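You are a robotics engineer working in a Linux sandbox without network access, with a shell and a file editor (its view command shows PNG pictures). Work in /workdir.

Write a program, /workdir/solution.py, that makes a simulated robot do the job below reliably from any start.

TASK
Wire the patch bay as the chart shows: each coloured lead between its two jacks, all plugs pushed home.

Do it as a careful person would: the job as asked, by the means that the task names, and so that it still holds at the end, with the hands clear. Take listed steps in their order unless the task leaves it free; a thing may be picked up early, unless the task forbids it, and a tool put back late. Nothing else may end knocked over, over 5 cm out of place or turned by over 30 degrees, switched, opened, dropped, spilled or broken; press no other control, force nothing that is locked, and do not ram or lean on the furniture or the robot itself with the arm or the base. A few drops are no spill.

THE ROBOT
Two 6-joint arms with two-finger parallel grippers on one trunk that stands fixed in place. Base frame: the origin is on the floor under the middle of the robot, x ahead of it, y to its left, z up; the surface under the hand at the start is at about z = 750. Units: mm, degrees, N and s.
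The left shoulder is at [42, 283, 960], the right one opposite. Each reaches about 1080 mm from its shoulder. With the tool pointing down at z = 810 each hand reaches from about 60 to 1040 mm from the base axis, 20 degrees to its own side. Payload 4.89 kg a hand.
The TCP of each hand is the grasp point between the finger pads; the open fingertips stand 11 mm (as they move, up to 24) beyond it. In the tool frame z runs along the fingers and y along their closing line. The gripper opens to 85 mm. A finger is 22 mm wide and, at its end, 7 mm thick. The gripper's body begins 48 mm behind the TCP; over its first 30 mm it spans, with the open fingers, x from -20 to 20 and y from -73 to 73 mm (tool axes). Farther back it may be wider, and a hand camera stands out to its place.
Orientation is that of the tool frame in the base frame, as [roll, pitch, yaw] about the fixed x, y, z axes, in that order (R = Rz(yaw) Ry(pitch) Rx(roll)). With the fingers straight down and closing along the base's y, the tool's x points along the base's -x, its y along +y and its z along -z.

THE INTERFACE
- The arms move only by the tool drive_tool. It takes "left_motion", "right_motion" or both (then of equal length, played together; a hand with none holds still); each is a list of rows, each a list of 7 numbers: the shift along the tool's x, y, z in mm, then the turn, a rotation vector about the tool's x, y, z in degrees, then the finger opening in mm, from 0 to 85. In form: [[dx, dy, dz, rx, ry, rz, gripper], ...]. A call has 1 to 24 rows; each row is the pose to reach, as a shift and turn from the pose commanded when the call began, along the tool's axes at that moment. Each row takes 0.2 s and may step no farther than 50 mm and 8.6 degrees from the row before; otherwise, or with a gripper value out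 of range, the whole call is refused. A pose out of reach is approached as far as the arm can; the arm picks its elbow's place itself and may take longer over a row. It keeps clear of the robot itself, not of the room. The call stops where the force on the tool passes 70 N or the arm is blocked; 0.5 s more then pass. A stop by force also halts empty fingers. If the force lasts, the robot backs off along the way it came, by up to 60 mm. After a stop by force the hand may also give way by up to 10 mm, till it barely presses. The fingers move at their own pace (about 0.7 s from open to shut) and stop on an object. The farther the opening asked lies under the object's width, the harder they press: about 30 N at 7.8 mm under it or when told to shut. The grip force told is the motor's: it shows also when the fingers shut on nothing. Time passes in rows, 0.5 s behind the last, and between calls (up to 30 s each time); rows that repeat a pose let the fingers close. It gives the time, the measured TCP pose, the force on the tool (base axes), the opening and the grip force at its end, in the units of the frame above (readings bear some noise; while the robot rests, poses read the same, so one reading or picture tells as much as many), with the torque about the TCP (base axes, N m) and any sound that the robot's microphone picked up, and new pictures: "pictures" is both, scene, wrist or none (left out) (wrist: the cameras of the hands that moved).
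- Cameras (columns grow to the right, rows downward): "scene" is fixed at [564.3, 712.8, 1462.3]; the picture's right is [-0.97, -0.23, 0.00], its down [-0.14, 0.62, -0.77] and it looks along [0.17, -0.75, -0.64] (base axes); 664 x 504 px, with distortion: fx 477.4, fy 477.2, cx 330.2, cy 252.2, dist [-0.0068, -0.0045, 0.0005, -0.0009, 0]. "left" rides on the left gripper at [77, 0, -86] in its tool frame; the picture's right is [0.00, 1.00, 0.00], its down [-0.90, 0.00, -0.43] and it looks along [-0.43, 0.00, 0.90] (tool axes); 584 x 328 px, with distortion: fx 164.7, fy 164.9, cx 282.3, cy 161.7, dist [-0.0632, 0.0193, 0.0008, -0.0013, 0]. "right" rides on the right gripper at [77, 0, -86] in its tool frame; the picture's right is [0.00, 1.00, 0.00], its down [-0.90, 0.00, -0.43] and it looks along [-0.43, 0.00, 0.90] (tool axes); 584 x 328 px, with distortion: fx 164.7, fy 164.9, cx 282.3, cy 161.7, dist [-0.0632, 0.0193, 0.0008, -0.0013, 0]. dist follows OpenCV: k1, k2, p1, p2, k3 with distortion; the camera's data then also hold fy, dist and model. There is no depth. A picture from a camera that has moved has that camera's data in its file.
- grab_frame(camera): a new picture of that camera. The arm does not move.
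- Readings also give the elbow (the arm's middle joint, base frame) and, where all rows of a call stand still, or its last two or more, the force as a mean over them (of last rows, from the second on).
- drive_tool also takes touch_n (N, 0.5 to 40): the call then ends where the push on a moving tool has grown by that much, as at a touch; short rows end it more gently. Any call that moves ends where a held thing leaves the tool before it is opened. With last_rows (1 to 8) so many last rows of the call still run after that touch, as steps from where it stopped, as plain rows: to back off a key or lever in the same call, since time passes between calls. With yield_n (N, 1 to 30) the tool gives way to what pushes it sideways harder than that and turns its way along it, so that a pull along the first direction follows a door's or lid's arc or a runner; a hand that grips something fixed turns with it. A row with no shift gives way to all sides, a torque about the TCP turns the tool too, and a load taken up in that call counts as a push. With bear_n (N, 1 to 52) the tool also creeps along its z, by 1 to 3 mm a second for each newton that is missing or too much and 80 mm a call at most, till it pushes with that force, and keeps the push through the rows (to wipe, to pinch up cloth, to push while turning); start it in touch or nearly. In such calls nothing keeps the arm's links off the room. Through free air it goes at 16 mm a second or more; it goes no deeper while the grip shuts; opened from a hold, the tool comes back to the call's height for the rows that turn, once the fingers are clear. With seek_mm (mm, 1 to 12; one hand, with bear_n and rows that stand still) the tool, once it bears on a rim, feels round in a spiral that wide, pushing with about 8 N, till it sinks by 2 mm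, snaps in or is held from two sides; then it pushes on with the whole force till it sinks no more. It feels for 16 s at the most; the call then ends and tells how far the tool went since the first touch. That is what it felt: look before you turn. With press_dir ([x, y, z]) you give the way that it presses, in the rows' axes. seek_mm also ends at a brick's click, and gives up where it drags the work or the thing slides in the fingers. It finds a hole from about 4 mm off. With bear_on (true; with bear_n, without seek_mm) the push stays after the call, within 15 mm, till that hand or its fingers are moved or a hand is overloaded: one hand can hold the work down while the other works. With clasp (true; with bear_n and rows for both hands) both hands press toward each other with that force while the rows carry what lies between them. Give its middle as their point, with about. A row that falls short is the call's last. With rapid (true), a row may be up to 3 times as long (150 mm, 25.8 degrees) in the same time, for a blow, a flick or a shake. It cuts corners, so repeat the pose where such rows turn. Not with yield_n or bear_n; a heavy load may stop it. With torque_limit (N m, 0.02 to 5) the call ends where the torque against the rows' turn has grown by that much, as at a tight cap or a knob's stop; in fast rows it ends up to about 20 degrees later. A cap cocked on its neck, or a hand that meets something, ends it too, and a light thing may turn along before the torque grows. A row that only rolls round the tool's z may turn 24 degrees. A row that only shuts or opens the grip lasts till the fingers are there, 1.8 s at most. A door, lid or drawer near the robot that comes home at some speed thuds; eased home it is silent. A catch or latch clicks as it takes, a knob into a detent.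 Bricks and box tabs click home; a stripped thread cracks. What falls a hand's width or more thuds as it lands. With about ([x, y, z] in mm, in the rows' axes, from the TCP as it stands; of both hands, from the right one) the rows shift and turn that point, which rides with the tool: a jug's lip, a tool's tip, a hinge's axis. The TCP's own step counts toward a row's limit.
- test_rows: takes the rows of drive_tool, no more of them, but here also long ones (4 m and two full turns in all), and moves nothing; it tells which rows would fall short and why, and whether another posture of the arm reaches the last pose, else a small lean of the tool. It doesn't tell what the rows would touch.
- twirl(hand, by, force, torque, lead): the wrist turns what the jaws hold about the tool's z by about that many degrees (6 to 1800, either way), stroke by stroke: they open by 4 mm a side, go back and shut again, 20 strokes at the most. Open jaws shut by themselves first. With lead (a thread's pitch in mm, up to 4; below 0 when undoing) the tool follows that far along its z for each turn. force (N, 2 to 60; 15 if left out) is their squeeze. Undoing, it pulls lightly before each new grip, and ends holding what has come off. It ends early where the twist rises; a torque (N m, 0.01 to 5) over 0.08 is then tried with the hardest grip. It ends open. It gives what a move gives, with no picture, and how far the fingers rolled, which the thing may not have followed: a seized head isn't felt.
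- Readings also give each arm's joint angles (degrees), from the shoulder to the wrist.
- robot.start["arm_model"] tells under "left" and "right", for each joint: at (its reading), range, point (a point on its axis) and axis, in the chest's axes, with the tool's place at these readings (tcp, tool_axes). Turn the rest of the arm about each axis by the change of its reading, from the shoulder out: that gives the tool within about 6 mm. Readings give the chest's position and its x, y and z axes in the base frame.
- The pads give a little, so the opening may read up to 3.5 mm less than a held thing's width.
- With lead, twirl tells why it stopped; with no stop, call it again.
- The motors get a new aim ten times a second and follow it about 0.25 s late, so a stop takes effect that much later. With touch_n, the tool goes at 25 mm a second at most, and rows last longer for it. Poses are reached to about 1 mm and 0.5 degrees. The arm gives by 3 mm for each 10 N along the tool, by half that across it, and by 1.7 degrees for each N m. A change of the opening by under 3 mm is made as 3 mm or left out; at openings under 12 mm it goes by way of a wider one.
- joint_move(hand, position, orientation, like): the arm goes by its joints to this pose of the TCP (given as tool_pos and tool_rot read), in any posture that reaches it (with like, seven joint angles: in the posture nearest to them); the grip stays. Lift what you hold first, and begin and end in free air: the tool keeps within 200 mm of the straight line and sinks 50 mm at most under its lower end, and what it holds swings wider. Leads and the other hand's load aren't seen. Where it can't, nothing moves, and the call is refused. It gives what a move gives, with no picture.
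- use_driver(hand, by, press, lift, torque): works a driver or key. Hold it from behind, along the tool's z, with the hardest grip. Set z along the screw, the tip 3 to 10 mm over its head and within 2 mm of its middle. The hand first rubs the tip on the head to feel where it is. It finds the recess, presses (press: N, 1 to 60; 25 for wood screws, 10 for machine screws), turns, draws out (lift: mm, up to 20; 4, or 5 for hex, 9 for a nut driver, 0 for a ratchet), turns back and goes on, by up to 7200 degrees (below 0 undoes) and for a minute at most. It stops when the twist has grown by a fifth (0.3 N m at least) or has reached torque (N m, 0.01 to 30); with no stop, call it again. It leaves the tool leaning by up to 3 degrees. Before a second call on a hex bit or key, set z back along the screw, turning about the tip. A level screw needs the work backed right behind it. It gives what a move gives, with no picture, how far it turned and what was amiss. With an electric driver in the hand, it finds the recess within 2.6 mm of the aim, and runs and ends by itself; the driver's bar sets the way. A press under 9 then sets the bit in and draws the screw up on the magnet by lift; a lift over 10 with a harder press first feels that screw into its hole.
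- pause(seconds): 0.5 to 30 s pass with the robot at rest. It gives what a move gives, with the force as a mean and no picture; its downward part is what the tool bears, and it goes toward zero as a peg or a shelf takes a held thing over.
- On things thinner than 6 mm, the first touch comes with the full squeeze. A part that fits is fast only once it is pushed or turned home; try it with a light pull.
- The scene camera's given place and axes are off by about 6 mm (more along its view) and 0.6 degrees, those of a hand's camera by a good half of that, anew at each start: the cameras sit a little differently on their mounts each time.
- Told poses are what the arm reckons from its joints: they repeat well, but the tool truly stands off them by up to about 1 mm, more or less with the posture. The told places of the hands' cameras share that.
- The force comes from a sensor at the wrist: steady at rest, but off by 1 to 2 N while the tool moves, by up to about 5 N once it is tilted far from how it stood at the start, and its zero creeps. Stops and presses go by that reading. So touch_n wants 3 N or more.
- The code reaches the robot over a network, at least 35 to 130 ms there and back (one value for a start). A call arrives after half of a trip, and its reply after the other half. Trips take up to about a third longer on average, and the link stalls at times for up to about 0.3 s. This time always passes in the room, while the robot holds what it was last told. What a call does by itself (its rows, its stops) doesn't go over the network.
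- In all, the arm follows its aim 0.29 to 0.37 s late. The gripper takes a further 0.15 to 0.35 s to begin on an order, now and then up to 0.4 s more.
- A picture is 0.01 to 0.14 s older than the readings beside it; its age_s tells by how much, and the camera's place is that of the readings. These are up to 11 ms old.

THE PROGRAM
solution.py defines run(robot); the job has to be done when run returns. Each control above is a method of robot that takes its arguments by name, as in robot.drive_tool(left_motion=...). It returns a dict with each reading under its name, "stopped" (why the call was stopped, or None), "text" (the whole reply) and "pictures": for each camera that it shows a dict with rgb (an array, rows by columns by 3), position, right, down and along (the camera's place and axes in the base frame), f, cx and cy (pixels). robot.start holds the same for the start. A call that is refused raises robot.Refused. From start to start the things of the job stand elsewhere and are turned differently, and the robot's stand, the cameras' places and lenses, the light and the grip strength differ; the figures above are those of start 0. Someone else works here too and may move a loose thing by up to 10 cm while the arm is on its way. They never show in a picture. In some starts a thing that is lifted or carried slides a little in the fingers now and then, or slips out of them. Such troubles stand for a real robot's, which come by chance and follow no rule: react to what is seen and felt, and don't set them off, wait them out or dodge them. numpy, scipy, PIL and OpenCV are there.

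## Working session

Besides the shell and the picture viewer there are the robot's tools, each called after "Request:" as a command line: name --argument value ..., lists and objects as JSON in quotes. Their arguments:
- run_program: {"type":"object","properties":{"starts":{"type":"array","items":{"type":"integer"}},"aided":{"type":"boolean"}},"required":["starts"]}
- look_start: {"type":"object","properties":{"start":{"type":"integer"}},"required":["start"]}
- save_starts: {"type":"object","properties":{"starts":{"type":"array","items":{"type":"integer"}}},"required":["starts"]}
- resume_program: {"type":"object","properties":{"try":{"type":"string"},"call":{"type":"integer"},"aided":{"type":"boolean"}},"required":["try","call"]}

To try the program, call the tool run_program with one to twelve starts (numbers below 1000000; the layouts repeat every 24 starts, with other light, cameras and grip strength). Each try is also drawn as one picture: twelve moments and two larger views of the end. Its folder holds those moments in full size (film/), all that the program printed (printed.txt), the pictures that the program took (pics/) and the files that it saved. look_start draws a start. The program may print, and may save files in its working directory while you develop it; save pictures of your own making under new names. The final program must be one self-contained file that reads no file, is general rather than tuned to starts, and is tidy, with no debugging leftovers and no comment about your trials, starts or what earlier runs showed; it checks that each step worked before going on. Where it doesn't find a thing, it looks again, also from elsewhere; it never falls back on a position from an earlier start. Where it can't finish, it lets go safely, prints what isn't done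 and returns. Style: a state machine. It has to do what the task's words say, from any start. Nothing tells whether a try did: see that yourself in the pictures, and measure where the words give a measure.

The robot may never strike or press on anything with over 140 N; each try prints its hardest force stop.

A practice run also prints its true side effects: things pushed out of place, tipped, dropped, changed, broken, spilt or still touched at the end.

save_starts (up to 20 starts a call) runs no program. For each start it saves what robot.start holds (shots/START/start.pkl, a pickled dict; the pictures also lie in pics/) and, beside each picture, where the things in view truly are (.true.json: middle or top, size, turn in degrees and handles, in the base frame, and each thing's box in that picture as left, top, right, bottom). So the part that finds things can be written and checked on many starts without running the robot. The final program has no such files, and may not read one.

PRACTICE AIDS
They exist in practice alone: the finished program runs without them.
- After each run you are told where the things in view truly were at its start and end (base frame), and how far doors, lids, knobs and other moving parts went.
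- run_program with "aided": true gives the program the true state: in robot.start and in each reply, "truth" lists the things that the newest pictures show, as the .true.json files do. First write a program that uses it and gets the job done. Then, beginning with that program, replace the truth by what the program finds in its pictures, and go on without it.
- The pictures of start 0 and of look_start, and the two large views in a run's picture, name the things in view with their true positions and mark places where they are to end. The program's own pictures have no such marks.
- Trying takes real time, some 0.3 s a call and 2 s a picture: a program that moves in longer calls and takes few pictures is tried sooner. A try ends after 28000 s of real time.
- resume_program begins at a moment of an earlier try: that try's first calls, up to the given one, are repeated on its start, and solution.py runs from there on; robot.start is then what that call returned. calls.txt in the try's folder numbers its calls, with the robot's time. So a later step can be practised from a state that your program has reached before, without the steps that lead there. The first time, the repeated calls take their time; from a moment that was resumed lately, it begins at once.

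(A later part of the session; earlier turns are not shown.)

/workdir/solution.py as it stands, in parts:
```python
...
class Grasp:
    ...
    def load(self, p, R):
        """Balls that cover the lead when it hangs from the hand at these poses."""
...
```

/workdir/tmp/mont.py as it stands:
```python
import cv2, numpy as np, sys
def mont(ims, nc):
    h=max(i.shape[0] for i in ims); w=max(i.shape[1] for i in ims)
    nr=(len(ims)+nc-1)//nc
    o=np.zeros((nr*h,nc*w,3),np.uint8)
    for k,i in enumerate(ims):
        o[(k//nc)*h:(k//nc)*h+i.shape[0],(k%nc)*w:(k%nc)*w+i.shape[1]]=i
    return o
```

Request:
run_program --starts '[1036,1037,1038,1039,1040,1041,1042,1043,1044,1045,1046,1047]'

```text
start 1036: the program ran to its end; ended at 2540 s after 1119 calls; force stops 0; side effects: none; picture: runs/039_start1036/film.png
truly, at the start (base frame, mm): red lead middle [630.0, 243.0, 762.0]; red plug middle [663.0, 330.0, 757.0], turned 148.0 degrees; red plug middle [697.0, 309.0, 757.0], turned 148.0 degrees; blue lead middle [695.0, -524.0, 762.0]; blue plug middle [788.0, -519.0, 757.0], turned 81.0 degrees; blue plug middle [783.0, -558.0, 757.0], turned 81.0 degrees; yellow lead middle [859.0, -411.0, 762.0]; yellow plug middle [952.0, -414.0, 757.0], turned 77.0 degrees; yellow plug middle [943.0, -453.0, 757.0], turned 77.0 degrees; green lead middle [882.0, 301.0, 761.0]; green plug middle [790.0, 285.0, 757.0], turned -91.0 degrees; green plug middle [790.0, 325.0, 757.0], turned -91.0 degrees; white lead middle [831.0, 229.0, 761.0]; white plug middle [750.0, 183.0, 757.0], turned -71.0 degrees; white plug middle [736.0, 221.0, 757.0], turned -71.0 degrees; purple lead middle [617.0, -357.0, 762.0]
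truly, at the end (base frame, mm): red lead middle [820.0, 64.0, 899.0]; red plug middle [794.0, 38.0, 809.0], turned -12.0 degrees; red plug middle [851.0, 88.0, 809.0], turned -98.0 degrees; blue lead middle [827.0, 61.0, 898.0]; blue plug middle [857.0, 49.0, 809.0], turned 78.0 degrees; blue plug middle [788.0, 78.0, 809.0], turned 90.0 degrees; yellow lead middle [841.0, -20.0, 900.0]; yellow plug middle [864.0, 9.0, 809.0], turned 76.0 degrees; yellow plug middle [807.0, -41.0, 809.0], turned 89.0 degrees; green lead middle [846.0, -75.0, 899.0]; green plug middle [870.0, -30.0, 809.0], turned 87.0 degrees; green plug middle [820.0, -120.0, 809.0], turned 101.0 degrees; white lead middle [853.0, -84.0, 899.0]; white plug middle [877.0, -70.0, 809.0], turned 74.0 degrees; white plug middle [814.0, -80.0, 809.0], turned 77.0 degrees; purple lead middle [867.0, -180.0, 900.0]

start 1037: the program ran to its end; ended at 2634 s after 1126 calls; force stops 0; side effects: none; picture: runs/039_start1037/film.png
truly, at the start (base frame, mm): red lead middle [782.0, 111.0, 762.0]; red plug middle [726.0, 184.0, 757.0], turned -154.0 degrees; red plug middle [761.0, 202.0, 757.0], turned -154.0 degrees; blue lead middle [846.0, -563.0, 762.0]; blue plug middle [926.0, -514.0, 757.0], turned 109.0 degrees; blue plug middle [940.0, -552.0, 757.0], turned 109.0 degrees; yellow lead middle [694.0, -426.0, 762.0]; yellow plug middle [786.0, -433.0, 757.0], turned 74.0 degrees; yellow plug middle [776.0, -471.0, 757.0], turned 74.0 degrees; green lead middle [932.0, 302.0, 762.0]; green plug middle [840.0, 285.0, 757.0], turned -91.0 degrees; green plug middle [840.0, 325.0, 757.0], turned -91.0 degrees; white lead middle [940.0, 183.0, 762.0]; white plug middle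 [864.0, 130.0, 757.0], turned -66.0 degrees; white plug middle [847.0, 166.0, 757.0], turned -66.0 degrees; purple lead middle [874.0, -388.0, 762.0]
truly, at the end (base frame, mm): red lead middle [856.0, 9.0, 900.0]; red plug middle [875.0, 41.0, 809.0], turned 67.0 degrees; red plug middle [825.0, -15.0, 809.0], turned 79.0 degrees; blue lead middle [846.0, 18.0, 899.0]; blue plug middle [887.0, 2.0, 809.0], turned 58.0 degrees; blue plug middle [814.0, 23.0, 809.0], turned 4.0 degrees; yellow lead middle [876.0, -68.0, 900.0]; yellow plug middle [898.0, -36.0, 809.0], turned 63.0 degrees; yellow plug middle [847.0, -92.0, 809.0], turned 60.0 degrees; green lead middle [900.0, -125.0, 897.0]; green plug middle [909.0, -74.0, 809.0], turned 73.0 degrees; green plug middle [869.0, -169.0, 809.0], turned 90.0 degrees; white lead middle [892.0, -128.0, 900.0]; white plug middle [920.0, -113.0, 809.0], turned 63.0 degrees; white plug middle [858.0, -130.0, 809.0], turned 78.0 degrees; purple lead middle [923.0, -224.0, 900.0]

start 1038: the program ran to its end; ended at 2755 s after 1290 calls; force stops 0; side effects: none; picture: runs/039_start1038/film.png
truly, at the start (base frame, mm): red lead middle [681.0, 189.0, 762.0]; red plug middle [665.0, 281.0, 757.0], turned 178.0 degrees; red plug middle [705.0, 280.0, 757.0], turned 178.0 degrees; blue lead middle [841.0, -404.0, 755.0]; blue plug middle [930.0, -372.0, 757.0], turned 96.0 degrees; blue plug middle [936.0, -411.0, 757.0], turned 97.0 degrees; yellow lead middle [783.0, -453.0, 761.0]; yellow plug middle [874.0, -473.0, 757.0], turned 66.0 degrees; yellow plug middle [849.0, -523.0, 757.0], turned 57.0 degrees; green lead middle [882.0, 352.0, 762.0]; green plug middle [790.0, 335.0,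 757.0], turned -91.0 degrees; green plug middle [790.0, 375.0, 757.0], turned -91.0 degrees; white lead middle [899.0, 266.0, 762.0]; white plug middle [809.0, 243.0, 757.0], turned -87.0 degrees; white plug middle [806.0, 283.0, 757.0], turned -87.0 degrees; purple lead middle [748.0, -340.0, 762.0]
truly, at the end (base frame, mm): red lead middle [813.0, 94.0, 898.0]; red plug middle [832.0, 120.0, 809.0], turned 72.0 degrees; red plug middle [776.0, 69.0, 809.0], turned 173.0 degrees; blue lead middle [805.0, 99.0, 900.0]; blue plug middle [839.0, 81.0, 809.0], turned 76.0 degrees; blue plug middle [769.0, 108.0, 809.0], turned 78.0 degrees; yellow lead middle [823.0, 13.0, 900.0]; yellow plug middle [847.0, 42.0, 809.0], turned 78.0 degrees; yellow plug middle [791.0, -9.0, 809.0], turned 65.0 degrees; green lead middle [839.0, -46.0, 898.0]; green plug middle [854.0, 2.0, 809.0], turned 82.0 degrees; green plug middle [806.0, -88.0, 809.0], turned 109.0 degrees; white lead middle [832.0, -49.0, 900.0]; white plug middle [861.0, -37.0, 809.0], turned 80.0 degrees; white plug middle [799.0, -49.0, 809.0], turned 88.0 degrees; purple lead middle [855.0, -147.0, 900.0]

start 1039: the program ran to its end; ended at 2643 s after 1152 calls; force stops 0; side effects: none; picture: runs/039_start1039/film.png
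truly, at the start (base frame, mm): red lead middle [750.0, 134.0, 762.0]; red plug middle [713.0, 219.0, 757.0], turned -168.0 degrees; red plug middle [752.0, 228.0, 757.0], turned -167.0 degrees; blue lead middle [910.0, -480.0, 755.0]; blue plug middle [986.0, -425.0, 757.0], turned 112.0 degrees; blue plug middle [1004.0, -462.0, 757.0], turned 113.0 degrees; yellow lead middle [828.0, -504.0, 760.0]; yellow plug middle [915.0, -537.0, 757.0], turned 62.0 degrees; yellow plug middle [885.0, -583.0, 759.0], turned 37.0 degrees; green lead middle [938.0, 305.0, 763.0]; green plug middle [843.0, 286.0, 757.0], turned -91.0 degrees; green plug middle [855.0, 357.0, 757.0], turned -106.0 degrees; white lead middle [911.0, 194.0, 762.0]; white plug middle [819.0, 182.0, 757.0], turned -94.0 degrees; white plug middle [821.0, 222.0, 757.0], turned -93.0 degrees; purple lead middle [679.0, -302.0, 762.0]
truly, at the end (base frame, mm): red lead middle [864.0, 38.0, 899.0]; red plug middle [883.0, 69.0, 809.0], turned 64.0 degrees; red plug middle [829.0, 17.0, 809.0], turned 103.0 degrees; blue lead middle [858.0, 47.0, 900.0]; blue plug middle [891.0, 30.0, 809.0], turned 82.0 degrees; blue plug middle [821.0, 56.0, 809.0], turned 75.0 degrees; yellow lead middle [877.0, -41.0, 900.0]; yellow plug middle [900.0, -9.0, 809.0], turned 72.0 degrees; yellow plug middle [845.0, -61.0, 809.0], turned 64.0 degrees; green lead middle [881.0, -93.0, 898.0]; green plug middle [908.0, -48.0, 809.0], turned 65.0 degrees; green plug middle [861.0, -139.0, 809.0], turned 60.0 degrees; white lead middle [889.0, -99.0, 900.0]; white plug middle [916.0, -87.0, 809.0], turned 78.0 degrees; white plug middle [853.0, -100.0, 809.0], turned 95.0 degrees; purple lead middle [910.0, -197.0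, 900.0]

start 1040: the program ran to its end; ended at 2557 s after 1105 calls; force stops 0; side effects: none; picture: runs/039_start1040/film.png
truly, at the start (base frame, mm): red lead middle [596.0, 72.0, 762.0]; red plug middle [609.0, 164.0, 757.0], turned 161.0 degrees; red plug middle [647.0, 152.0, 757.0], turned 161.0 degrees; blue lead middle [868.0, -486.0, 762.0]; blue plug middle [952.0, -524.0, 757.0], turned 55.0 degrees; blue plug middle [930.0, -557.0, 757.0], turned 55.0 degrees; yellow lead middle [879.0, -455.0, 761.0]; yellow plug middle [961.0, -411.0, 757.0], turned 107.0 degrees; yellow plug middle [973.0, -449.0, 757.0], turned 108.0 degrees; green lead middle [882.0, 303.0, 762.0]; green plug middle [790.0, 285.0, 757.0], turned -91.0 degrees; green plug middle [790.0, 325.0, 757.0], turned -91.0 degrees; white lead middle [944.0, 237.0, 762.0]; white plug middle [881.0, 168.0, 757.0], turned -54.0 degrees; white plug middle [857.0, 201.0, 757.0], turned -54.0 degrees; purple lead middle [700.0, -352.0, 762.0]
truly, at the end (base frame, mm): red lead middle [879.0, 11.0, 899.0]; red plug middle [911.0, 27.0, 809.0], turned 38.0 degrees; red plug middle [839.0, 8.0, 809.0], turned 53.0 degrees; blue lead middle [880.0, 29.0, 895.0]; blue plug middle [900.0, -11.0, 809.0], turned 78.0 degrees; blue plug middle [850.0, 46.0, 809.0], turned -6.0 degrees; yellow lead middle [846.0, -47.0, 899.0]; yellow plug middle [815.0, -68.0, 809.0], turned -126.0 degrees; yellow plug middle [888.0, -49.0, 809.0], turned -121.0 degrees; green lead middle [840.0, -123.0, 898.0]; green plug middle [876.0, -87.0, 809.0], turned 48.0 degrees; green plug middle [792.0, -145.0, 809.0], turned 61.0 degrees; white lead middle [833.0, -122.0, 900.0]; white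 plug middle [864.0, -125.0, 809.0], turned 47.0 degrees; white plug middle [803.0, -107.0, 809.0], turned 59.0 degrees; purple lead middle [807.0, -220.0, 900.0]

start 1041: the program ran to its end; ended at 2854 s after 1280 calls; force stops 0; side effects: none; picture: runs/039_start1041/film.png
truly, at the start (base frame, mm): red lead middle [682.0, 97.0, 762.0]; red plug middle [667.0, 189.0, 757.0], turned 177.0 degrees; red plug middle [707.0, 188.0, 757.0], turned 177.0 degrees; blue lead middle [734.0, -500.0, 762.0]; blue plug middle [824.0, -524.0, 757.0], turned 64.0 degrees; blue plug middle [807.0, -560.0, 757.0], turned 64.0 degrees; yellow lead middle [826.0, -475.0, 762.0]; yellow plug middle [918.0, -464.0, 757.0], turned 86.0 degrees; yellow plug middle [916.0, -504.0, 757.0], turned 86.0 degrees; green lead middle [932.0, 302.0, 762.0]; green plug middle [840.0, 285.0, 757.0], turned -91.0 degrees; green plug middle [840.0, 325.0, 757.0], turned -91.0 degrees; white lead middle [981.0, 167.0, 762.0]; white plug middle [902.0, 119.0, 757.0], turned -70.0 degrees; white plug middle [888.0, 156.0, 757.0], turned -70.0 degrees; purple lead middle [754.0, -375.0, 762.0]
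truly, at the end (base frame, mm): red lead middle [861.0, 10.0, 900.0]; red plug middle [891.0, 31.0, 809.0], turned 63.0 degrees; red plug middle [830.0, -14.0, 809.0], turned 145.0 degrees; blue lead middle [867.0, -2.0, 897.0]; blue plug middle [894.0, -9.0, 809.0], turned 61.0 degrees; blue plug middle [827.0, 25.0, 809.0], turned 81.0 degrees; yellow lead middle [856.0, -54.0, 893.0]; yellow plug middle [898.0, -49.0, 809.0], turned 63.0 degrees; yellow plug middle [837.0, -94.0, 809.0], turned -21.0 degrees; green lead middle [882.0, -136.0, 898.0]; green plug middle [901.0, -89.0, 809.0], turned 66.0 degrees; green plug middle [844.0, -174.0, 809.0], turned 81.0 degrees; white lead middle [874.0, -138.0, 900.0]; white plug middle [904.0, -129.0, 809.0], turned 64.0 degrees; white plug middle [841.0, -134.0, 809.0], turned 75.0 degrees; purple lead middle [887.0, -238.0, 900.0]

start 1042: the program ran to its end; ended at 2496 s after 1106 calls; force stops 0; side effects: none; picture: runs/039_start1042/film.png
truly, at the start (base frame, mm): red lead middle [634.0, 230.0, 762.0]; red plug middle [671.0, 315.0, 757.0], turned 145.0 degrees; red plug middle [704.0, 293.0, 757.0], turned 145.0 degrees; blue lead middle [703.0, -617.0, 762.0]; blue plug middle [784.0, -572.0, 757.0], turned 107.0 degrees; blue plug middle [796.0, -610.0, 757.0], turned 107.0 degrees; yellow lead middle [797.0, -501.0, 762.0]; yellow plug middle [889.0, -489.0, 757.0], turned 86.0 degrees; yellow plug middle [887.0, -529.0, 757.0], turned 86.0 degrees; green lead middle [882.0, 253.0, 762.0]; green plug middle [790.0, 235.0, 757.0], turned -91.0 degrees; green plug middle [790.0, 275.0, 757.0], turned -91.0 degrees; white lead middle [988.0, 152.0, 762.0]; white plug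 middle [898.0, 130.0, 757.0], turned -88.0 degrees; white plug middle [896.0, 170.0, 757.0], turned -88.0 degrees; purple lead middle [785.0, -355.0, 762.0]
truly, at the end (base frame, mm): red lead middle [835.0, 7.0, 899.0]; red plug middle [806.0, -20.0, 809.0], turned -12.0 degrees; red plug middle [864.0, 28.0, 809.0], turned -106.0 degrees; blue lead middle [829.0, 7.0, 898.0]; blue plug middle [870.0, -11.0, 809.0], turned 73.0 degrees; blue plug middle [801.0, 20.0, 809.0], turned 25.0 degrees; yellow lead middle [850.0, -79.0, 900.0]; yellow plug middle [875.0, -51.0, 809.0], turned 69.0 degrees; yellow plug middle [817.0, -99.0, 809.0], turned 65.0 degrees; green lead middle [863.0, -138.0, 898.0]; green plug middle [880.0, -91.0, 809.0], turned 87.0 degrees; green plug middle [828.0, -178.0, 809.0], turned 86.0 degrees; white lead middle [855.0, -141.0, 900.0]; white plug middle [886.0, -130.0, 809.0], turned 74.0 degrees; white plug middle [822.0, -139.0, 809.0], turned 82.0 degrees; purple lead middle [873.0, -240.0, 900.0]

start 1043: the program ran to its end; ended at 2641 s after 1138 calls; force stops 0; side effects: none; picture: runs/039_start1043/film.png
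truly, at the start (base frame, mm): red lead middle [699.0, 181.0, 762.0]; red plug middle [698.0, 274.0, 757.0], turned 168.0 degrees; red plug middle [737.0, 266.0, 757.0], turned 169.0 degrees; blue lead middle [673.0, -566.0, 762.0]; blue plug middle [755.0, -521.0, 757.0], turned 106.0 degrees; blue plug middle [767.0, -559.0, 757.0], turned 107.0 degrees; yellow lead middle [872.0, -494.0, 762.0]; yellow plug middle [963.0, -473.0, 757.0], turned 91.0 degrees; yellow plug middle [964.0, -513.0, 757.0], turned 91.0 degrees; green lead middle [932.0, 302.0, 762.0]; green plug middle [840.0, 285.0, 757.0], turned -91.0 degrees; green plug middle [840.0, 325.0, 757.0], turned -91.0 degrees; white lead middle [982.0, 212.0, 762.0]; white plug middle [889.0, 198.0, 757.0], turned -93.0 degrees; white plug middle [891.0, 238.0, 757.0], turned -93.0 degrees; purple lead middle [799.0, -348.0, 762.0]
truly, at the end (base frame, mm): red lead middle [845.0, 22.0, 899.0]; red plug middle [861.0, 54.0, 809.0], turned 79.0 degrees; red plug middle [813.0, -4.0, 809.0], turned 139.0 degrees; blue lead middle [833.0, 24.0, 899.0]; blue plug middle [874.0, 16.0, 809.0], turned 67.0 degrees; blue plug middle [800.0, 33.0, 809.0], turned 51.0 degrees; yellow lead middle [864.0, -52.0, 900.0]; yellow plug middle [887.0, -22.0, 809.0], turned 69.0 degrees; yellow plug middle [838.0, -80.0, 809.0], turned 62.0 degrees; green lead middle [891.0, -111.0, 898.0]; green plug middle [899.0, -60.0, 809.0], turned 73.0 degrees; green plug middle [864.0, -156.0, 809.0], turned 85.0 degrees; white lead middle [884.0, -114.0, 900.0]; white plug middle [912.0, -98.0, 809.0], turned 76.0 degrees; white plug middle [851.0, -118.0, 809.0], turned 85.0 degrees; purple lead middle [921.0, -208.0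, 900.0]

start 1044: the program ran to its end; ended at 2631 s after 1162 calls; force stops 0; side effects: none; picture: runs/039_start1044/film.png
truly, at the start (base frame, mm): red lead middle [622.0, 89.0, 762.0]; red plug middle [645.0, 179.0, 757.0], turned 154.0 degrees; red plug middle [681.0, 162.0, 757.0], turned 154.0 degrees; blue lead middle [847.0, -494.0, 762.0]; blue plug middle [940.0, -487.0, 757.0], turned 83.0 degrees; blue plug middle [936.0, -526.0, 757.0], turned 83.0 degrees; yellow lead middle [655.0, -484.0, 762.0]; yellow plug middle [748.0, -483.0, 757.0], turned 79.0 degrees; yellow plug middle [741.0, -522.0, 757.0], turned 79.0 degrees; green lead middle [790.0, 276.0, 762.0]; green plug middle [699.0, 261.0, 757.0], turned -92.0 degrees; green plug middle [699.0, 301.0, 757.0], turned -92.0 degrees; white lead middle [964.0, 157.0, 762.0]; white plug middle [874.0, 136.0, 757.0], turned -88.0 degrees; white plug middle [872.0, 176.0, 757.0], turned -88.0 degrees; purple lead middle [698.0, -344.0, 762.0]
truly, at the end (base frame, mm): red lead middle [890.0, 17.0, 900.0]; red plug middle [923.0, 27.0, 809.0], turned 58.0 degrees; red plug middle [853.0, -1.0, 809.0], turned 156.0 degrees; blue lead middle [889.0, 1.0, 896.0]; blue plug middle [916.0, -12.0, 809.0], turned 65.0 degrees; blue plug middle [860.0, 38.0, 809.0], turned 64.0 degrees; yellow lead middle [877.0, -71.0, 900.0]; yellow plug middle [909.0, -52.0, 809.0], turned 64.0 degrees; yellow plug middle [839.0, -79.0, 809.0], turned 63.0 degrees; green lead middle [863.0, -125.0, 899.0]; green plug middle [902.0, -91.0, 809.0], turned 75.0 degrees; green plug middle [825.0, -158.0, 809.0], turned 67.0 degrees; white lead middle [867.0, -135.0, 899.0]; white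 plug middle [895.0, -130.0, 809.0], turned 56.0 degrees; white plug middle [832.0, -119.0, 809.0], turned 60.0 degrees; purple lead middle [849.0, -229.0, 900.0]
Setback with the orange lead: the lead hangs the wrong way round

start 1045: the program ran to its end; ended at 2254 s after 997 calls; force stops 0; side effects: none; picture: runs/039_start1045/film.png
truly, at the start (base frame, mm): red lead middle [680.0, 76.0, 762.0]; red plug middle [675.0, 169.0, 757.0], turned 171.0 degrees; red plug middle [715.0, 163.0, 757.0], turned 171.0 degrees; blue lead middle [732.0, -495.0, 758.0]; blue plug middle [829.0, -499.0, 762.0], turned 70.0 degrees; blue plug middle [801.0, -566.0, 760.0], turned 43.0 degrees; yellow lead middle [843.0, -509.0, 755.0]; yellow plug middle [925.0, -463.0, 757.0], turned -66.0 degrees; yellow plug middle [937.0, -501.0, 757.0], turned -64.0 degrees; green lead middle [932.0, 303.0, 762.0]; green plug middle [840.0, 285.0, 757.0], turned -91.0 degrees; green plug middle [840.0, 325.0, 757.0], turned -91.0 degrees; white lead middle [1019.0, 115.0, 758.0]; white plug middle [931.0, 147.0, 757.0], turned -125.0 degrees; white plug middle [951.0, 181.0, 757.0], turned -94.0 degrees; purple lead middle [797.0, -322.0, 762.0]
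truly, at the end (base frame, mm): red lead middle [854.0, 14.0, 899.0]; red plug middle [874.0, 45.0, 809.0], turned 66.0 degrees; red plug middle [819.0, -7.0, 809.0], turned 110.0 degrees; blue lead middle [845.0, 11.0, 898.0]; blue plug middle [881.0, 6.0, 809.0], turned 66.0 degrees; blue plug middle [811.0, 33.0, 809.0], turned 69.0 degrees; yellow lead middle [861.0, -55.0, 900.0]; yellow plug middle [889.0, -34.0, 809.0], turned 94.0 degrees; yellow plug middle [834.0, -85.0, 809.0], turned 99.0 degrees; green lead middle [877.0, -120.0, 899.0]; green plug middle [897.0, -73.0, 809.0], turned 68.0 degrees; green plug middle [850.0, -163.0, 809.0], turned 71.0 degrees; white lead middle [1019.0, 115.0, 758.0]; white plug middle [931.0, 147.0, 757.0], turned -125.0 degrees; white plug middle [951.0, 181.0, 757.0], turned -94.0 degrees; purple lead middle [899.0, -222.0, 900.0]
Setback with the white lead: the white lead is caught under the chart
Not done: the white plug in OUT jack 5.
Not done: the white plug in IN jack 5.

start 1046: the program ran to its end; ended at 2427 s after 1045 calls; force stops 0; side effects: none; picture: runs/039_start1046/film.png
truly, at the start (base frame, mm): red lead middle [644.0, 108.0, 762.0]; red plug middle [643.0, 201.0, 757.0], turned 169.0 degrees; red plug middle [682.0, 194.0, 757.0], turned 169.0 degrees; blue lead middle [875.0, -563.0, 762.0]; blue plug middle [967.0, -580.0, 757.0], turned 67.0 degrees; blue plug middle [952.0, -617.0, 757.0], turned 68.0 degrees; yellow lead middle [700.0, -507.0, 762.0]; yellow plug middle [791.0, -490.0, 757.0], turned 89.0 degrees; yellow plug middle [792.0, -530.0, 757.0], turned 89.0 degrees; green lead middle [882.0, 253.0, 762.0]; green plug middle [790.0, 235.0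, 757.0], turned -91.0 degrees; green plug middle [790.0, 275.0, 757.0], turned -91.0 degrees; white lead middle [872.0, 140.0, 762.0]; white plug middle [779.0, 131.0, 757.0], turned -95.0 degrees; white plug middle [782.0, 170.0, 757.0], turned -95.0 degrees; purple lead middle [628.0, -338.0, 762.0]
truly, at the end (base frame, mm): red lead middle [835.0, 3.0, 900.0]; red plug middle [865.0, 23.0, 809.0], turned 61.0 degrees; red plug middle [805.0, -21.0, 809.0], turned 151.0 degrees; blue lead middle [840.0, -10.0, 896.0]; blue plug middle [869.0, -17.0, 809.0], turned 64.0 degrees; blue plug middle [802.0, 18.0, 809.0], turned 82.0 degrees; yellow lead middle [841.0, -75.0, 899.0]; yellow plug middle [871.0, -57.0, 809.0], turned 108.0 degrees; yellow plug middle [810.0, -101.0, 809.0], turned 91.0 degrees; green lead middle [854.0, -143.0, 898.0]; green plug middle [874.0, -96.0, 809.0], turned 76.0 degrees; green plug middle [816.0, -181.0, 809.0], turned 83.0 degrees; white lead middle [847.0, -145.0, 900.0]; white plug middle [877.0, -136.0, 809.0], turned 75.0 degrees; white plug middle [814.0, -141.0, 809.0], turned 87.0 degrees; purple lead middle [857.0, -244.0, 900.0]

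start 1047: the program ran to its end; ended at 2745 s after 1230 calls; force stops 0; side effects: none; picture: runs/039_start1047/film.png
truly, at the start (base frame, mm): red lead middle [691.0, 167.0, 754.0]; red plug middle [683.0, 260.0, 757.0], turned 172.0 degrees; red plug middle [723.0, 256.0, 757.0], turned 174.0 degrees; blue lead middle [696.0, -539.0, 761.0]; blue plug middle [786.0, -517.0, 757.0], turned 97.0 degrees; blue plug middle [789.0, -557.0, 757.0], turned 93.0 degrees; yellow lead middle [796.0, -515.0, 757.0]; yellow plug middle [876.0, -465.0, 757.0], turned 109.0 degrees; yellow plug middle [890.0, -502.0, 757.0], turned 110.0 degrees; green lead middle [882.0, 302.0, 762.0]; green plug middle [790.0, 285.0, 757.0], turned -91.0 degrees; green plug middle [790.0, 325.0, 757.0], turned -91.0 degrees; white lead middle [827.0, 105.0, 758.0]; white plug middle [739.0, 139.0, 757.0], turned -130.0 degrees; white plug middle [761.0, 173.0, 757.0], turned -123.0 degrees; purple lead middle [622.0, -376.0, 762.0]
truly, at the end (base frame, mm): red lead middle [837.0, 15.0, 900.0]; red plug middle [869.0, 29.0, 809.0], turned 87.0 degrees; red plug middle [802.0, -5.0, 809.0], turned 169.0 degrees; blue lead middle [843.0, 9.0, 898.0]; blue plug middle [866.0, -11.0, 809.0], turned 67.0 degrees; blue plug middle [806.0, 35.0, 809.0], turned 75.0 degrees; yellow lead middle [823.0, -60.0, 899.0]; yellow plug middle [863.0, -51.0, 809.0], turned 93.0 degrees; yellow plug middle [795.0, -85.0, 809.0], turned 70.0 degrees; green lead middle [829.0, -131.0, 898.0]; green plug middle [859.0, -91.0, 809.0], turned 60.0 degrees; green plug middle [788.0, -164.0, 809.0], turned 69.0 degrees; white lead middle [823.0, -127.0, 900.0]; white plug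 middle [855.0, -130.0, 809.0], turned 96.0 degrees; white plug middle [792.0, -125.0, 809.0], turned 86.0 degrees; purple lead middle [819.0, -236.0, 900.0]
Setback with the red lead: the fingers stopped at 4 mm
```

```bash
cd /workdir; cat tmp/endv.py; python3 tmp/endv.py 039 -4,-3 1036 1037 1038 1039 1040 1041; cp tmp/v.png tmp/v1.png; python3 tmp/endv.py 039 -4,-3 1042 1043 1044 1045 1046 1047; cp tmp/v.png tmp/v2.png
```

```text
"""Montage of the last close views (right end of the bay) of each try of a run."""
import sys,glob,re,json,cv2,numpy as np
run=sys.argv[1]; picks=[int(a) for a in sys.argv[2].split(',')]; only=sys.argv[3:] 
tiles=[]
for d in sorted(glob.glob(f'runs/{run}_start*')):
    if only and d.split('start')[1] not in only: continue
    fs=sorted([f for f in glob.glob(d+'/pics/*.png') if not f.endswith('scene.png')],key=lambda f:int(f.split('/')[-1].split('_')[0]))
    for k in picks:
        im=cv2.imread(fs[k])[0:200,150:434]
        im=cv2.resize(im,None,fx=1.35,fy=1.35,interpolation=cv2.INTER_CUBIC)
        cv2.putText(im,d.split('start')[1]+'/'+fs[k].split('/')[-1].split('_')[0],(2,14),0,0.5,(0,255,255),2); tiles.append(im)
n=4
while len(tiles)%n: tiles.append(tiles[0]*0)
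cv2.imwrite('tmp/v.png',np.vstack([np.hstack(tiles[i:i+n]) for i in range(0,len(tiles),n)]))
```

View /workdir/tmp/v1.png

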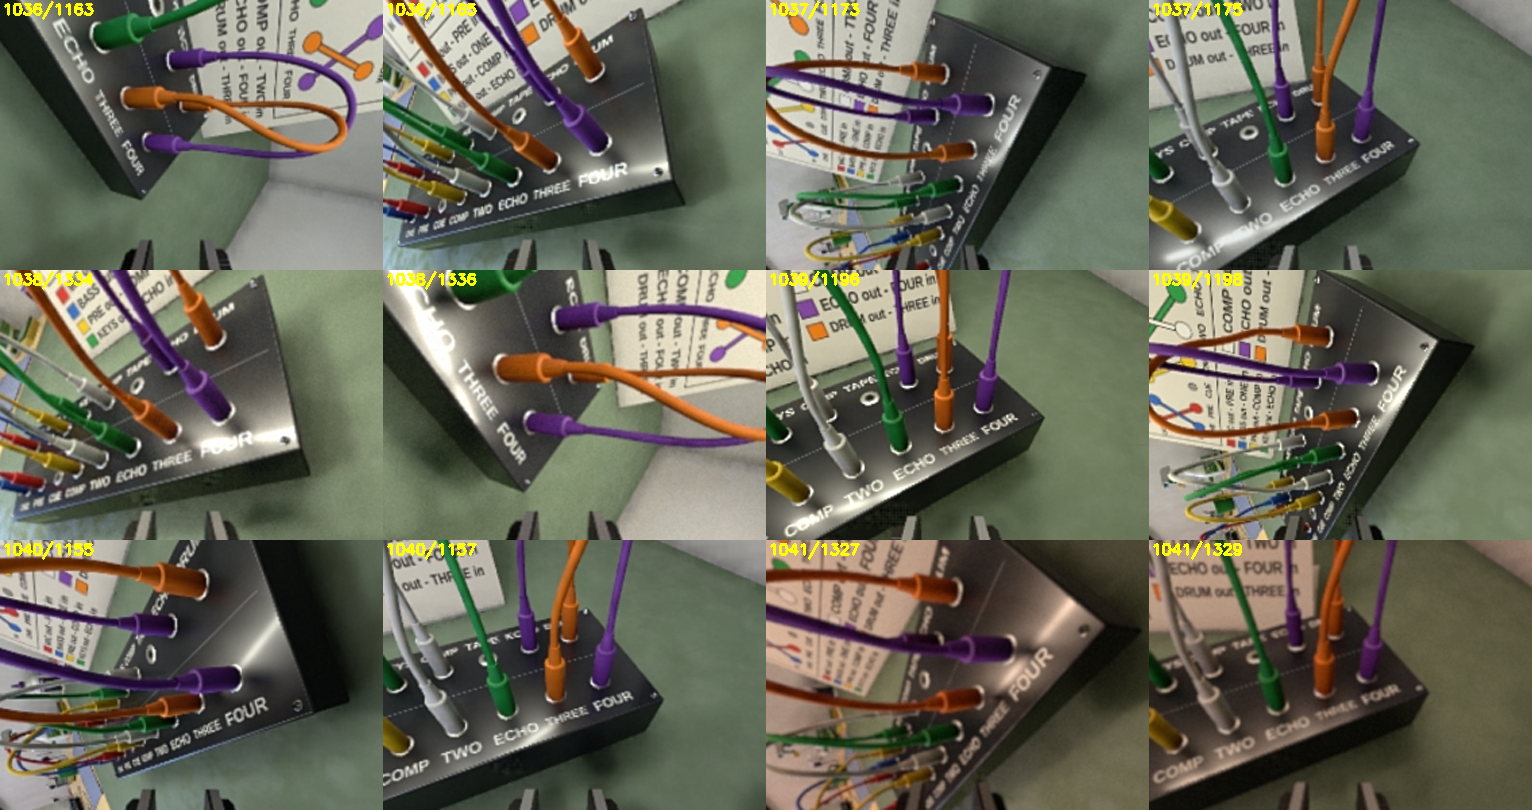

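View /workdir/tmp/v2.png

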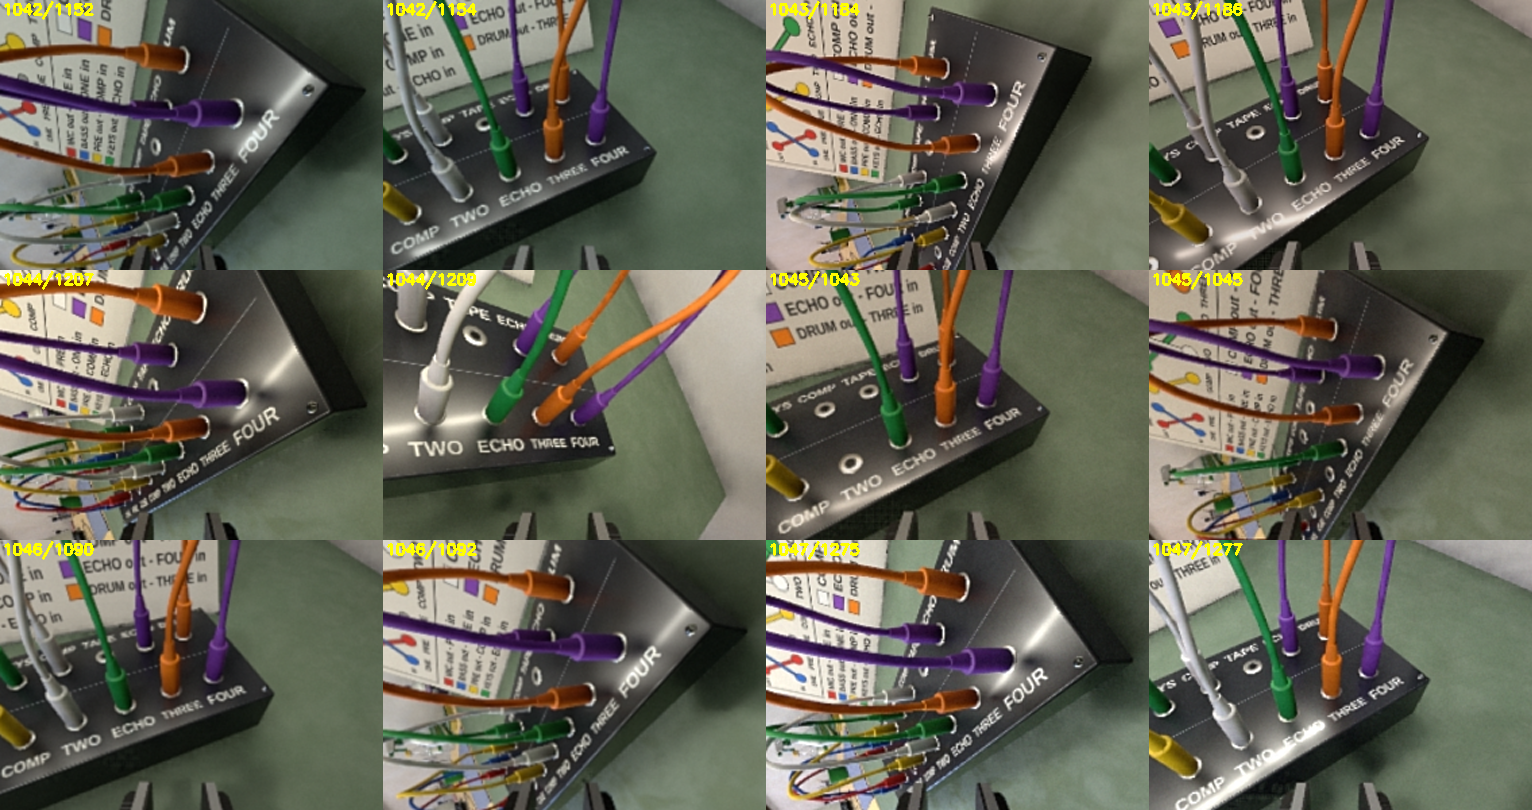

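View /workdir/runs/039_start1045/film.png

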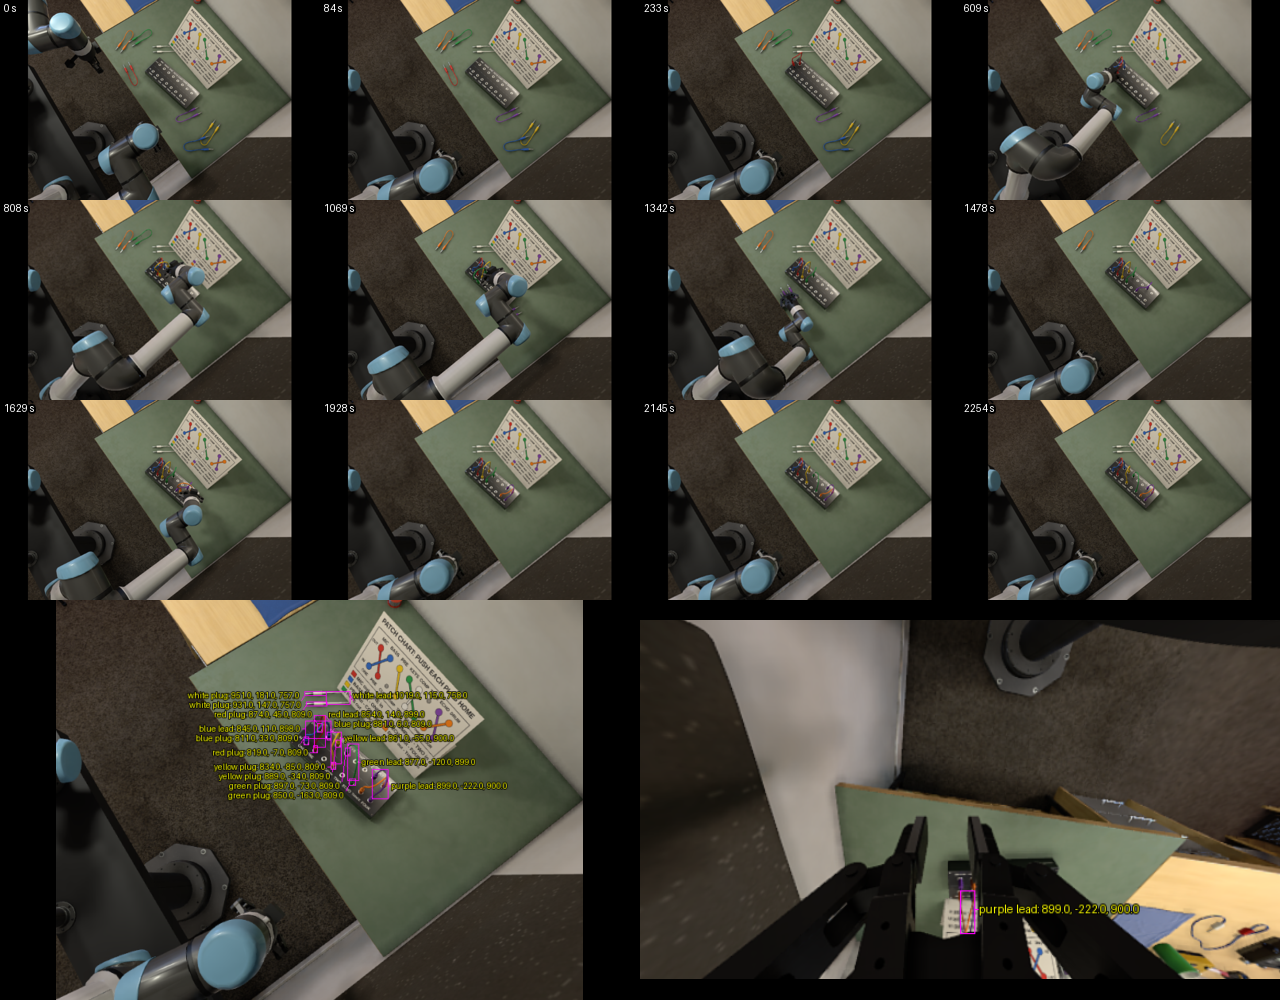

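```bash
cd /workdir && cat tmp/pm.py; ls runs/038_start1021/ runs/038_start1021/film; grep -n "class Chart" -A75 solution.py | head -130; python3 -c "
import json;print(json.dumps(json.load(open('shots/13/pics/000_scene.true.json')))[:3000])" 2>/dev/null || ls shots/13 shots/13/pics
```

```text
import sys; sys.path.insert(0,'/workdir/tmp')
from mont import *
import glob,os
# pm.py ncol scale RUN/N[:crop] ...
nc=int(sys.argv[1]); sc=float(sys.argv[2]); ims=[]
for a in sys.argv[3:]:
    if '/' in a: r,n=a.split('/')
    else: n=a
    run=glob.glob('/workdir/runs/'+r.replace('s','_start'))[0]
    crop=None
    if ':' in n: n,c=n.split(':'); crop=list(map(int,c.split(',')))
    f=f'{run}/d/o{int(n[1:]):03d}.jpg' if n[0]=='o' else f'{run}/d/{int(n):03d}.png'
    if not os.path.exists(f): f=f'{run}/d/{int(n.lstrip("o")):03d}.png'
    i=cv2.imread(f); s=sc
    if crop: i=i[crop[1]:crop[3],crop[0]:crop[2]]; s=sc*min(584/i.shape[1],328/i.shape[0])
    elif i.shape[0]>400: s=sc*.8
    i=cv2.resize(i,None,fx=s,fy=s,interpolation=cv2.INTER_CUBIC if s>1 else cv2.INTER_AREA); cv2.putText(i,r+'/'+n,(5,18),0,0.6,(0,255,255),2); ims.append(i)
cv2.imwrite('/workdir/tmp/v.png',mont(ims,nc))
runs/038_start1021/:
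calls.txt
d
film
film.png
log.txt
pics
printed.txt
solution.py

runs/038_start1021/film:
00_0s.png
01_89s.png
02_243s.png
03_672s.png
04_887s.png
05_1153s.png
06_1431s.png
07_1611s.png
08_1832s.png
09_2164s.png
10_2311s.png
11_2429s.png
636:class Chart:
637-    """The leaning chart. Its axes run to the right, up its face and out of it."""
638-
639-    def __init__(self, foot, yaw):
640-        self.foot, self.yaw = np.array(foot, float), float(yaw)
641-        self.axes = frame(UP, heading(yaw)) @ spin([90.0 - CHART_LEAN, 0.0, 0.0])
642-
643-    def spot(self, row, column):
644-        return self.foot + self.axes @ [(column - (COLUMNS - 1) / 2) * CHART_PITCH, CHART_ROWS[row], 0.0]
645-
646-    def pattern(self):
647-        """The printed jacks count for a place, the paper between them against it."""
648-        spots = [(row, self.spot(row, column), 1 / len(JACKS)) for row, column in JACKS]
649-        return spots + [(row, self.spot(row, column - 0.5), -1 / len(JACKS))
650-                        for row in (OUT, IN) for column in range(COLUMNS + 1)]
651-
652-    def box(self, border=0.0):
653-        """The board with the stand behind it."""
654-        return Box(self.foot + self.axes @ [0.0, CHART_LENGTH / 2, -100.0], self.axes,
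655-                   np.array([CHART_WIDTH / 2, CHART_LENGTH / 2, 100.0]) + border)
656-
657-    def read(self, view):
658-        """The wiring {colour: its two jacks}, or None if this view does not show it beyond doubt."""
659-        patch = plane_grid(np.zeros(3), self.axes, (2.0, 2.0), 2.0).reshape(-1, 3)
660-        wiring = {}
661-        for row, column in JACKS:
662-            spot = self.spot(row, column) + patch
663-            beside = np.concatenate([self.spot(row, column + side) + patch for side in (-0.5, 0.5)])
664-            if view.sample(np.concatenate([spot, beside]), view.clear).min() < 0.9:
665-                return None
666-            fits = {colour: view.sample(spot, view.mask(colour)).mean() for colour in HUES}
667-            colour = max(fits, key=fits.get)
668-            if fits[colour] < 0.4:
669-                shade = view.sample(spot, view.grey).mean() / max(np.median(view.sample(beside, view.grey)), 0.01)
670-                colour = "white" if shade > 0.9 else None
671-            if colour:
672-                wiring.setdefault(colour, []).append((row, column))
673-        return wiring if wiring and all(len(jacks) == 2 for jacks in wiring.values()) else None
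674-
675-
676-def ink(view):
677-    return cv2.GaussianBlur(np.max([view.mask(colour) for colour in HUES], axis=0), (0, 0), 1.6) * view.clear
678-
679-
680-def search_chart(view, centre, half, yaws, step=3.0):
681-    """Best match of the printed jack map in one view: (chart, strength)."""
682-    grid = plane_grid(flat(centre) + UP * TABLE_Z, np.eye(3), (half + 240, half + 240), step)
683-    image = ink(view)
684-    layers = [view.sample(grid + UP * Chart(np.zeros(3), 0.0).spot(row, 0)[2], image) for row in (OUT, IN)]
685-    cell, yaw, strength = match_pattern(
686-        layers, len(grid), lambda yaw: [(row, spot / step, weight) for row, spot, weight in Chart(np.zeros(3), yaw).pattern()],
687-        yaws, int(240 / step))
688-    return Chart(grid[cell], yaw), strength
689-
690-
691-# ------------------------------------------------------------ plugs and leads
692-
693-LYING_Z = TABLE_Z + BARREL_R
694-HANG_GAP, HANG_DROP = 45.0, 56.0
695-ALONG_CORD = np.linspace(0, np.pi, 27)
696-
697-
698-def beads(points, radii):
699-    """Balls that stand for a thin thing: rows of x, y, z and radius."""
700-    points = np.reshape(points, (-1, 3))
701-    return np.c_[points, np.broadcast_to(radii, len(points))]
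702-
703-
704-NO_BEADS = beads(np.zeros((0, 3)), 0.0)
705-
706-
707-class Plug:
708-    """The middle of a plug's barrel and the direction of its tip."""
709-
710-    def __init__(self, centre, axis, score=1.0):
711-        self.centre, self.axis, self.score = np.array(centre, float), unit(axis), float(score)
{"time_s": 0.0, "things": [{"name": "red lead", "centre": [680.0, 76.0, 762.0], "corners": [[670.0, 135.0, 757.0], [662.0, 37.0, 759.0], [684.0, 34.0, 775.0], [710.0, 129.0, 757.0]], "top_z": 778.0, "box": [173, 263, 222, 302]}, {"name": "red plug", "centre": [675.0, 169.0, 757.0], "size": [14.0, 14.0, 74.0], "yaw": 171.0, "tilt": 90, "foot_top_z": [749.0, 765.0], "box": [143, 262, 174, 282]}, {"name": "red plug", "centre": [715.0, 163.0, 757.0], "size": [14.0, 14.0, 74.0], "yaw": 171.0, "tilt": 90, "foot_top_z": [749.0, 765.0], "box": [153, 246, 186, 265]}, {"name": "blue lead", "centre": [732.0, -495.0, 758.0], "corners": [[699.0, -464.0, 754.0], [689.0, -490.0, 765.0], [772.0, -547.0, 755.0], [795.0, -490.0, 761.0]], "top_z": 766.0, "box": [464, 331, 517, 383]}, {"name": "blue plug", "centre": [829.0, -499.0, 762.0], "size": [14.0, 14.0, 74.0], "yaw": 70.0, "tilt": 92, "foot_top_z": [751.0, 773.0], "box": [491, 300, 513, 333]}, {"name": "blue plug", "centre": [801.0, -566.0, 760.0], "size": [14.0, 14.0, 74.0], "yaw": 43.0, "tilt": 97, "foot_top_z": [746.0, 774.0], "box": [516, 329, 547, 355]}, {"name": "yellow lead", "centre": [843.0, -509.0, 755.0], "corners": [[891.0, -474.0, 757.0], [798.0, -507.0, 753.0], [805.0, -537.0, 756.0], [904.0, -513.0, 757.0]], "top_z": 757.0, "box": [495, 284, 522, 339]}, {"name": "yellow plug", "centre": [925.0, -463.0, 757.0], "size": [14.0, 14.0, 74.0], "yaw": -66.0, "tilt": 90, "foot_top_z": [750.0, 764.0], "box": [494, 249, 501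, 285]}, {"name": "yellow plug", "centre": [937.0, -501.0, 757.0], "size": [14.0, 14.0, 74.0], "yaw": -64.0, "tilt": 90, "foot_top_z": [750.0, 764.0], "box": [513, 251, 522, 286]}, {"name": "green lead", "centre": [932.0, 303.0, 762.0], "corners": [[875.0, 325.0, 757.0], [875.0, 285.0, 757.0], [977.0, 291.0, 760.0], [975.0, 313.0, 776.0]], "top_z": 778.0, "box": [132, 119, 170, 168]}, {"name": "green plug", "centre": [840.0, 285.0, 757.0], "size": [14.0, 14.0, 74.0], "yaw": -91.0, "tilt": 90, "foot_top_z": [749.0, 765.0], "box": [133, 167, 151, 198]}, {"name": "green plug", "centre": [840.0, 325.0, 757.0], "size": [14.0, 14.0, 74.0], "yaw": -91.0, "tilt": 90, "foot_top_z": [749.0, 765.0], "box": [117, 161, 134, 192]}, {"name": "white lead", "centre": [1019.0, 115.0, 758.0], "corners": [[981.0, 163.0, 758.0], [960.0, 128.0, 757.0], [1051.0, 82.0, 762.0], [1062.0, 105.0, 772.0]], "top_z": 772.0, "box": [223, 131, 266, 159]}, {"name": "white plug", "centre": [931.0, 147.0, 757.0], "size": [14.0, 14.0, 74.0], "yaw": -125.0, "tilt": 90, "foot_top_z": [749.0, 764.0], "box": [205, 156, 236, 177]}, {"name": "white plug", "centre": [951.0, 181.0, 757.0], "size": [14.0, 14.0, 74.0], "yaw": -94.0, "tilt": 89, "foot_top_z": [749.0, 765.0], "box": [194, 143, 224, 164]}, {"name": "purple lead", "centre": [797.0, -322.0, 762.0], "corners": [[757.0, -301.0, 758.0], [751.0, -321.0, 774.0], [849.0, -353.0, 757.0], [855.0, -314.0, 757.0]], "top_z": 778.0, "box": [392, 273, 435, 321]}]}
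```

```bash
cd /workdir && python3 tmp/pm.py 2 1.3 038s1021/103 104 105 111 112 113 179 180; sed -n 938,975p runs/038_start1021/log.txt | cut -c1-220
```

```text
[2139.4 c947 p177]     route  left [0, 13, 1] [(0.5, 0.1), (3.0, 0.1)]
[2167.2 c952 p178]    fixtures: chart [1040.  -51.  750.] -85.9 0.738
[2167.2 c952 p178]    fixtures: bay [870. -97. 802.] -77.9 0.054 0.053
[2167.2 c952 p178] STATE find_lead white
[2167.2 c952 p178]    look_at left [4.2, 5.1] [960. 205. 884.]
[2167.2 c952 p178]     route  left [0, 1] [(2.9, 0.1)]
[2173.2 c954 p179]    look_at left [4.4] [935. 271. 800.]
[2173.2 c954 p179]     route  left [0, 1] [(1.0, 0.1)]
[2176.8 c956 p180]    look_at left [7.5] [937. 194. 841.]
[2176.8 c956 p180]     route  left [0, 12, 1] [(1.3, 0.1), (0.2, 0.1)]
[2181.8 c958 p181] STATE plan_lead white
[2181.8 c958 p181]   direct 1000.0 least 79.6 2 plugs None
[2181.8 c958 p181]   move 95.2
[2181.8 c958 p181] STATE move_lead white
[2181.8 c958 p181]   grasp white left plug 70 False 0.1 [939. 142. 757.] to [711. 145. 757.] 90
[2181.8 c958 p181]     route  left [0, 32, 1] [(0.7, 0.1), (0.5, 0.1)]
[2187.1 c960 p182]    last look [-0.3  0.4  0. ] 0.2 1.0 1.0 | TRUE along 0.1 off [0.2 0.3 0. ] ang 2.5
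[2192.3 c962 p182]    width 13.9 39.6 [ 0.   0.1 -0.2] [-1.3  0.   0.5]
[2193.8 c963 p182]     route  left [0, 10, 30, 1] [(25.4, 4.4), (3.1, 1.7), (3.9, 1.3)]
[2216.9 c967 p183]     STOPPED stopped in row 10 (left hand): the force on the tool passed its limit at 70 N (the readings are from after the stop); the commanded pose is now the measured one
[2216.9 c967 p183] SETBACK stopped in row 10 (left hand): the force on the tool passed its limit at 70 N (the readings are from after the stop); the commanded pose is now the measured one
[2216.9 c967 p183] STATE recover white
[2216.9 c967 p183]     route  left [0, 2, 1] [(1.3, 0.4), (3.2, 1.3)]
[2222.7 c970 p184]     STOPPED stopped in row 9 (left hand): the force on the tool passed its limit at 72 N (the readings are from after the stop); the commanded pose is now the measured one
[2222.7 c970 p184] SETBACK stopped in row 9 (left hand): the force on the tool passed its limit at 72 N (the readings are from after the stop); the commanded pose is now the measured one
[2222.7 c970 p184] STATE recover white
[2222.7 c970 p184]     route  left [0, 3, 1] [(1.3, 0.4), (2.7, 0.9)]
[2231.6 c973 p185]     STOPPED stopped in row 13 (left hand): the force on the tool passed its limit at 95 N (the readings are from after the stop); the commanded pose is now the measured one
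[2231.6 c973 p185] SETBACK stopped in row 13 (left hand): the force on the tool passed its limit at 95 N (the readings are from after the stop); the commanded pose is now the measured one
[2231.6 c973 p185] STATE recover white
[2231.6 c973 p185]     route  left [0, 6, 1] [(2.1, 0.4), (1.1, 0.4)]
[2238.8 c976 p186]     STOPPED stopped in row 9 (left hand): the force on the tool passed its limit at 83 N (the readings are from after the stop); the commanded pose is now the measured one
[2238.8 c976 p186] SETBACK stopped in row 9 (left hand): the force on the tool passed its limit at 83 N (the readings are from after the stop); the commanded pose is now the measured one
[2238.8 c976 p186] STATE recover white
[2245.1 c979 p186] STATE choose_lead white
[2245.1 c979 p186]     route  left [0, 1] [(1.9, 0.1)]
[2248.9 c981 p187]    fixtures: chart [704. -90. 750.] -91.9 0.331
[2248.9 c981 p187]    fixtures: bay [870. -97. 802.] -77.9 0.054 0.053
```

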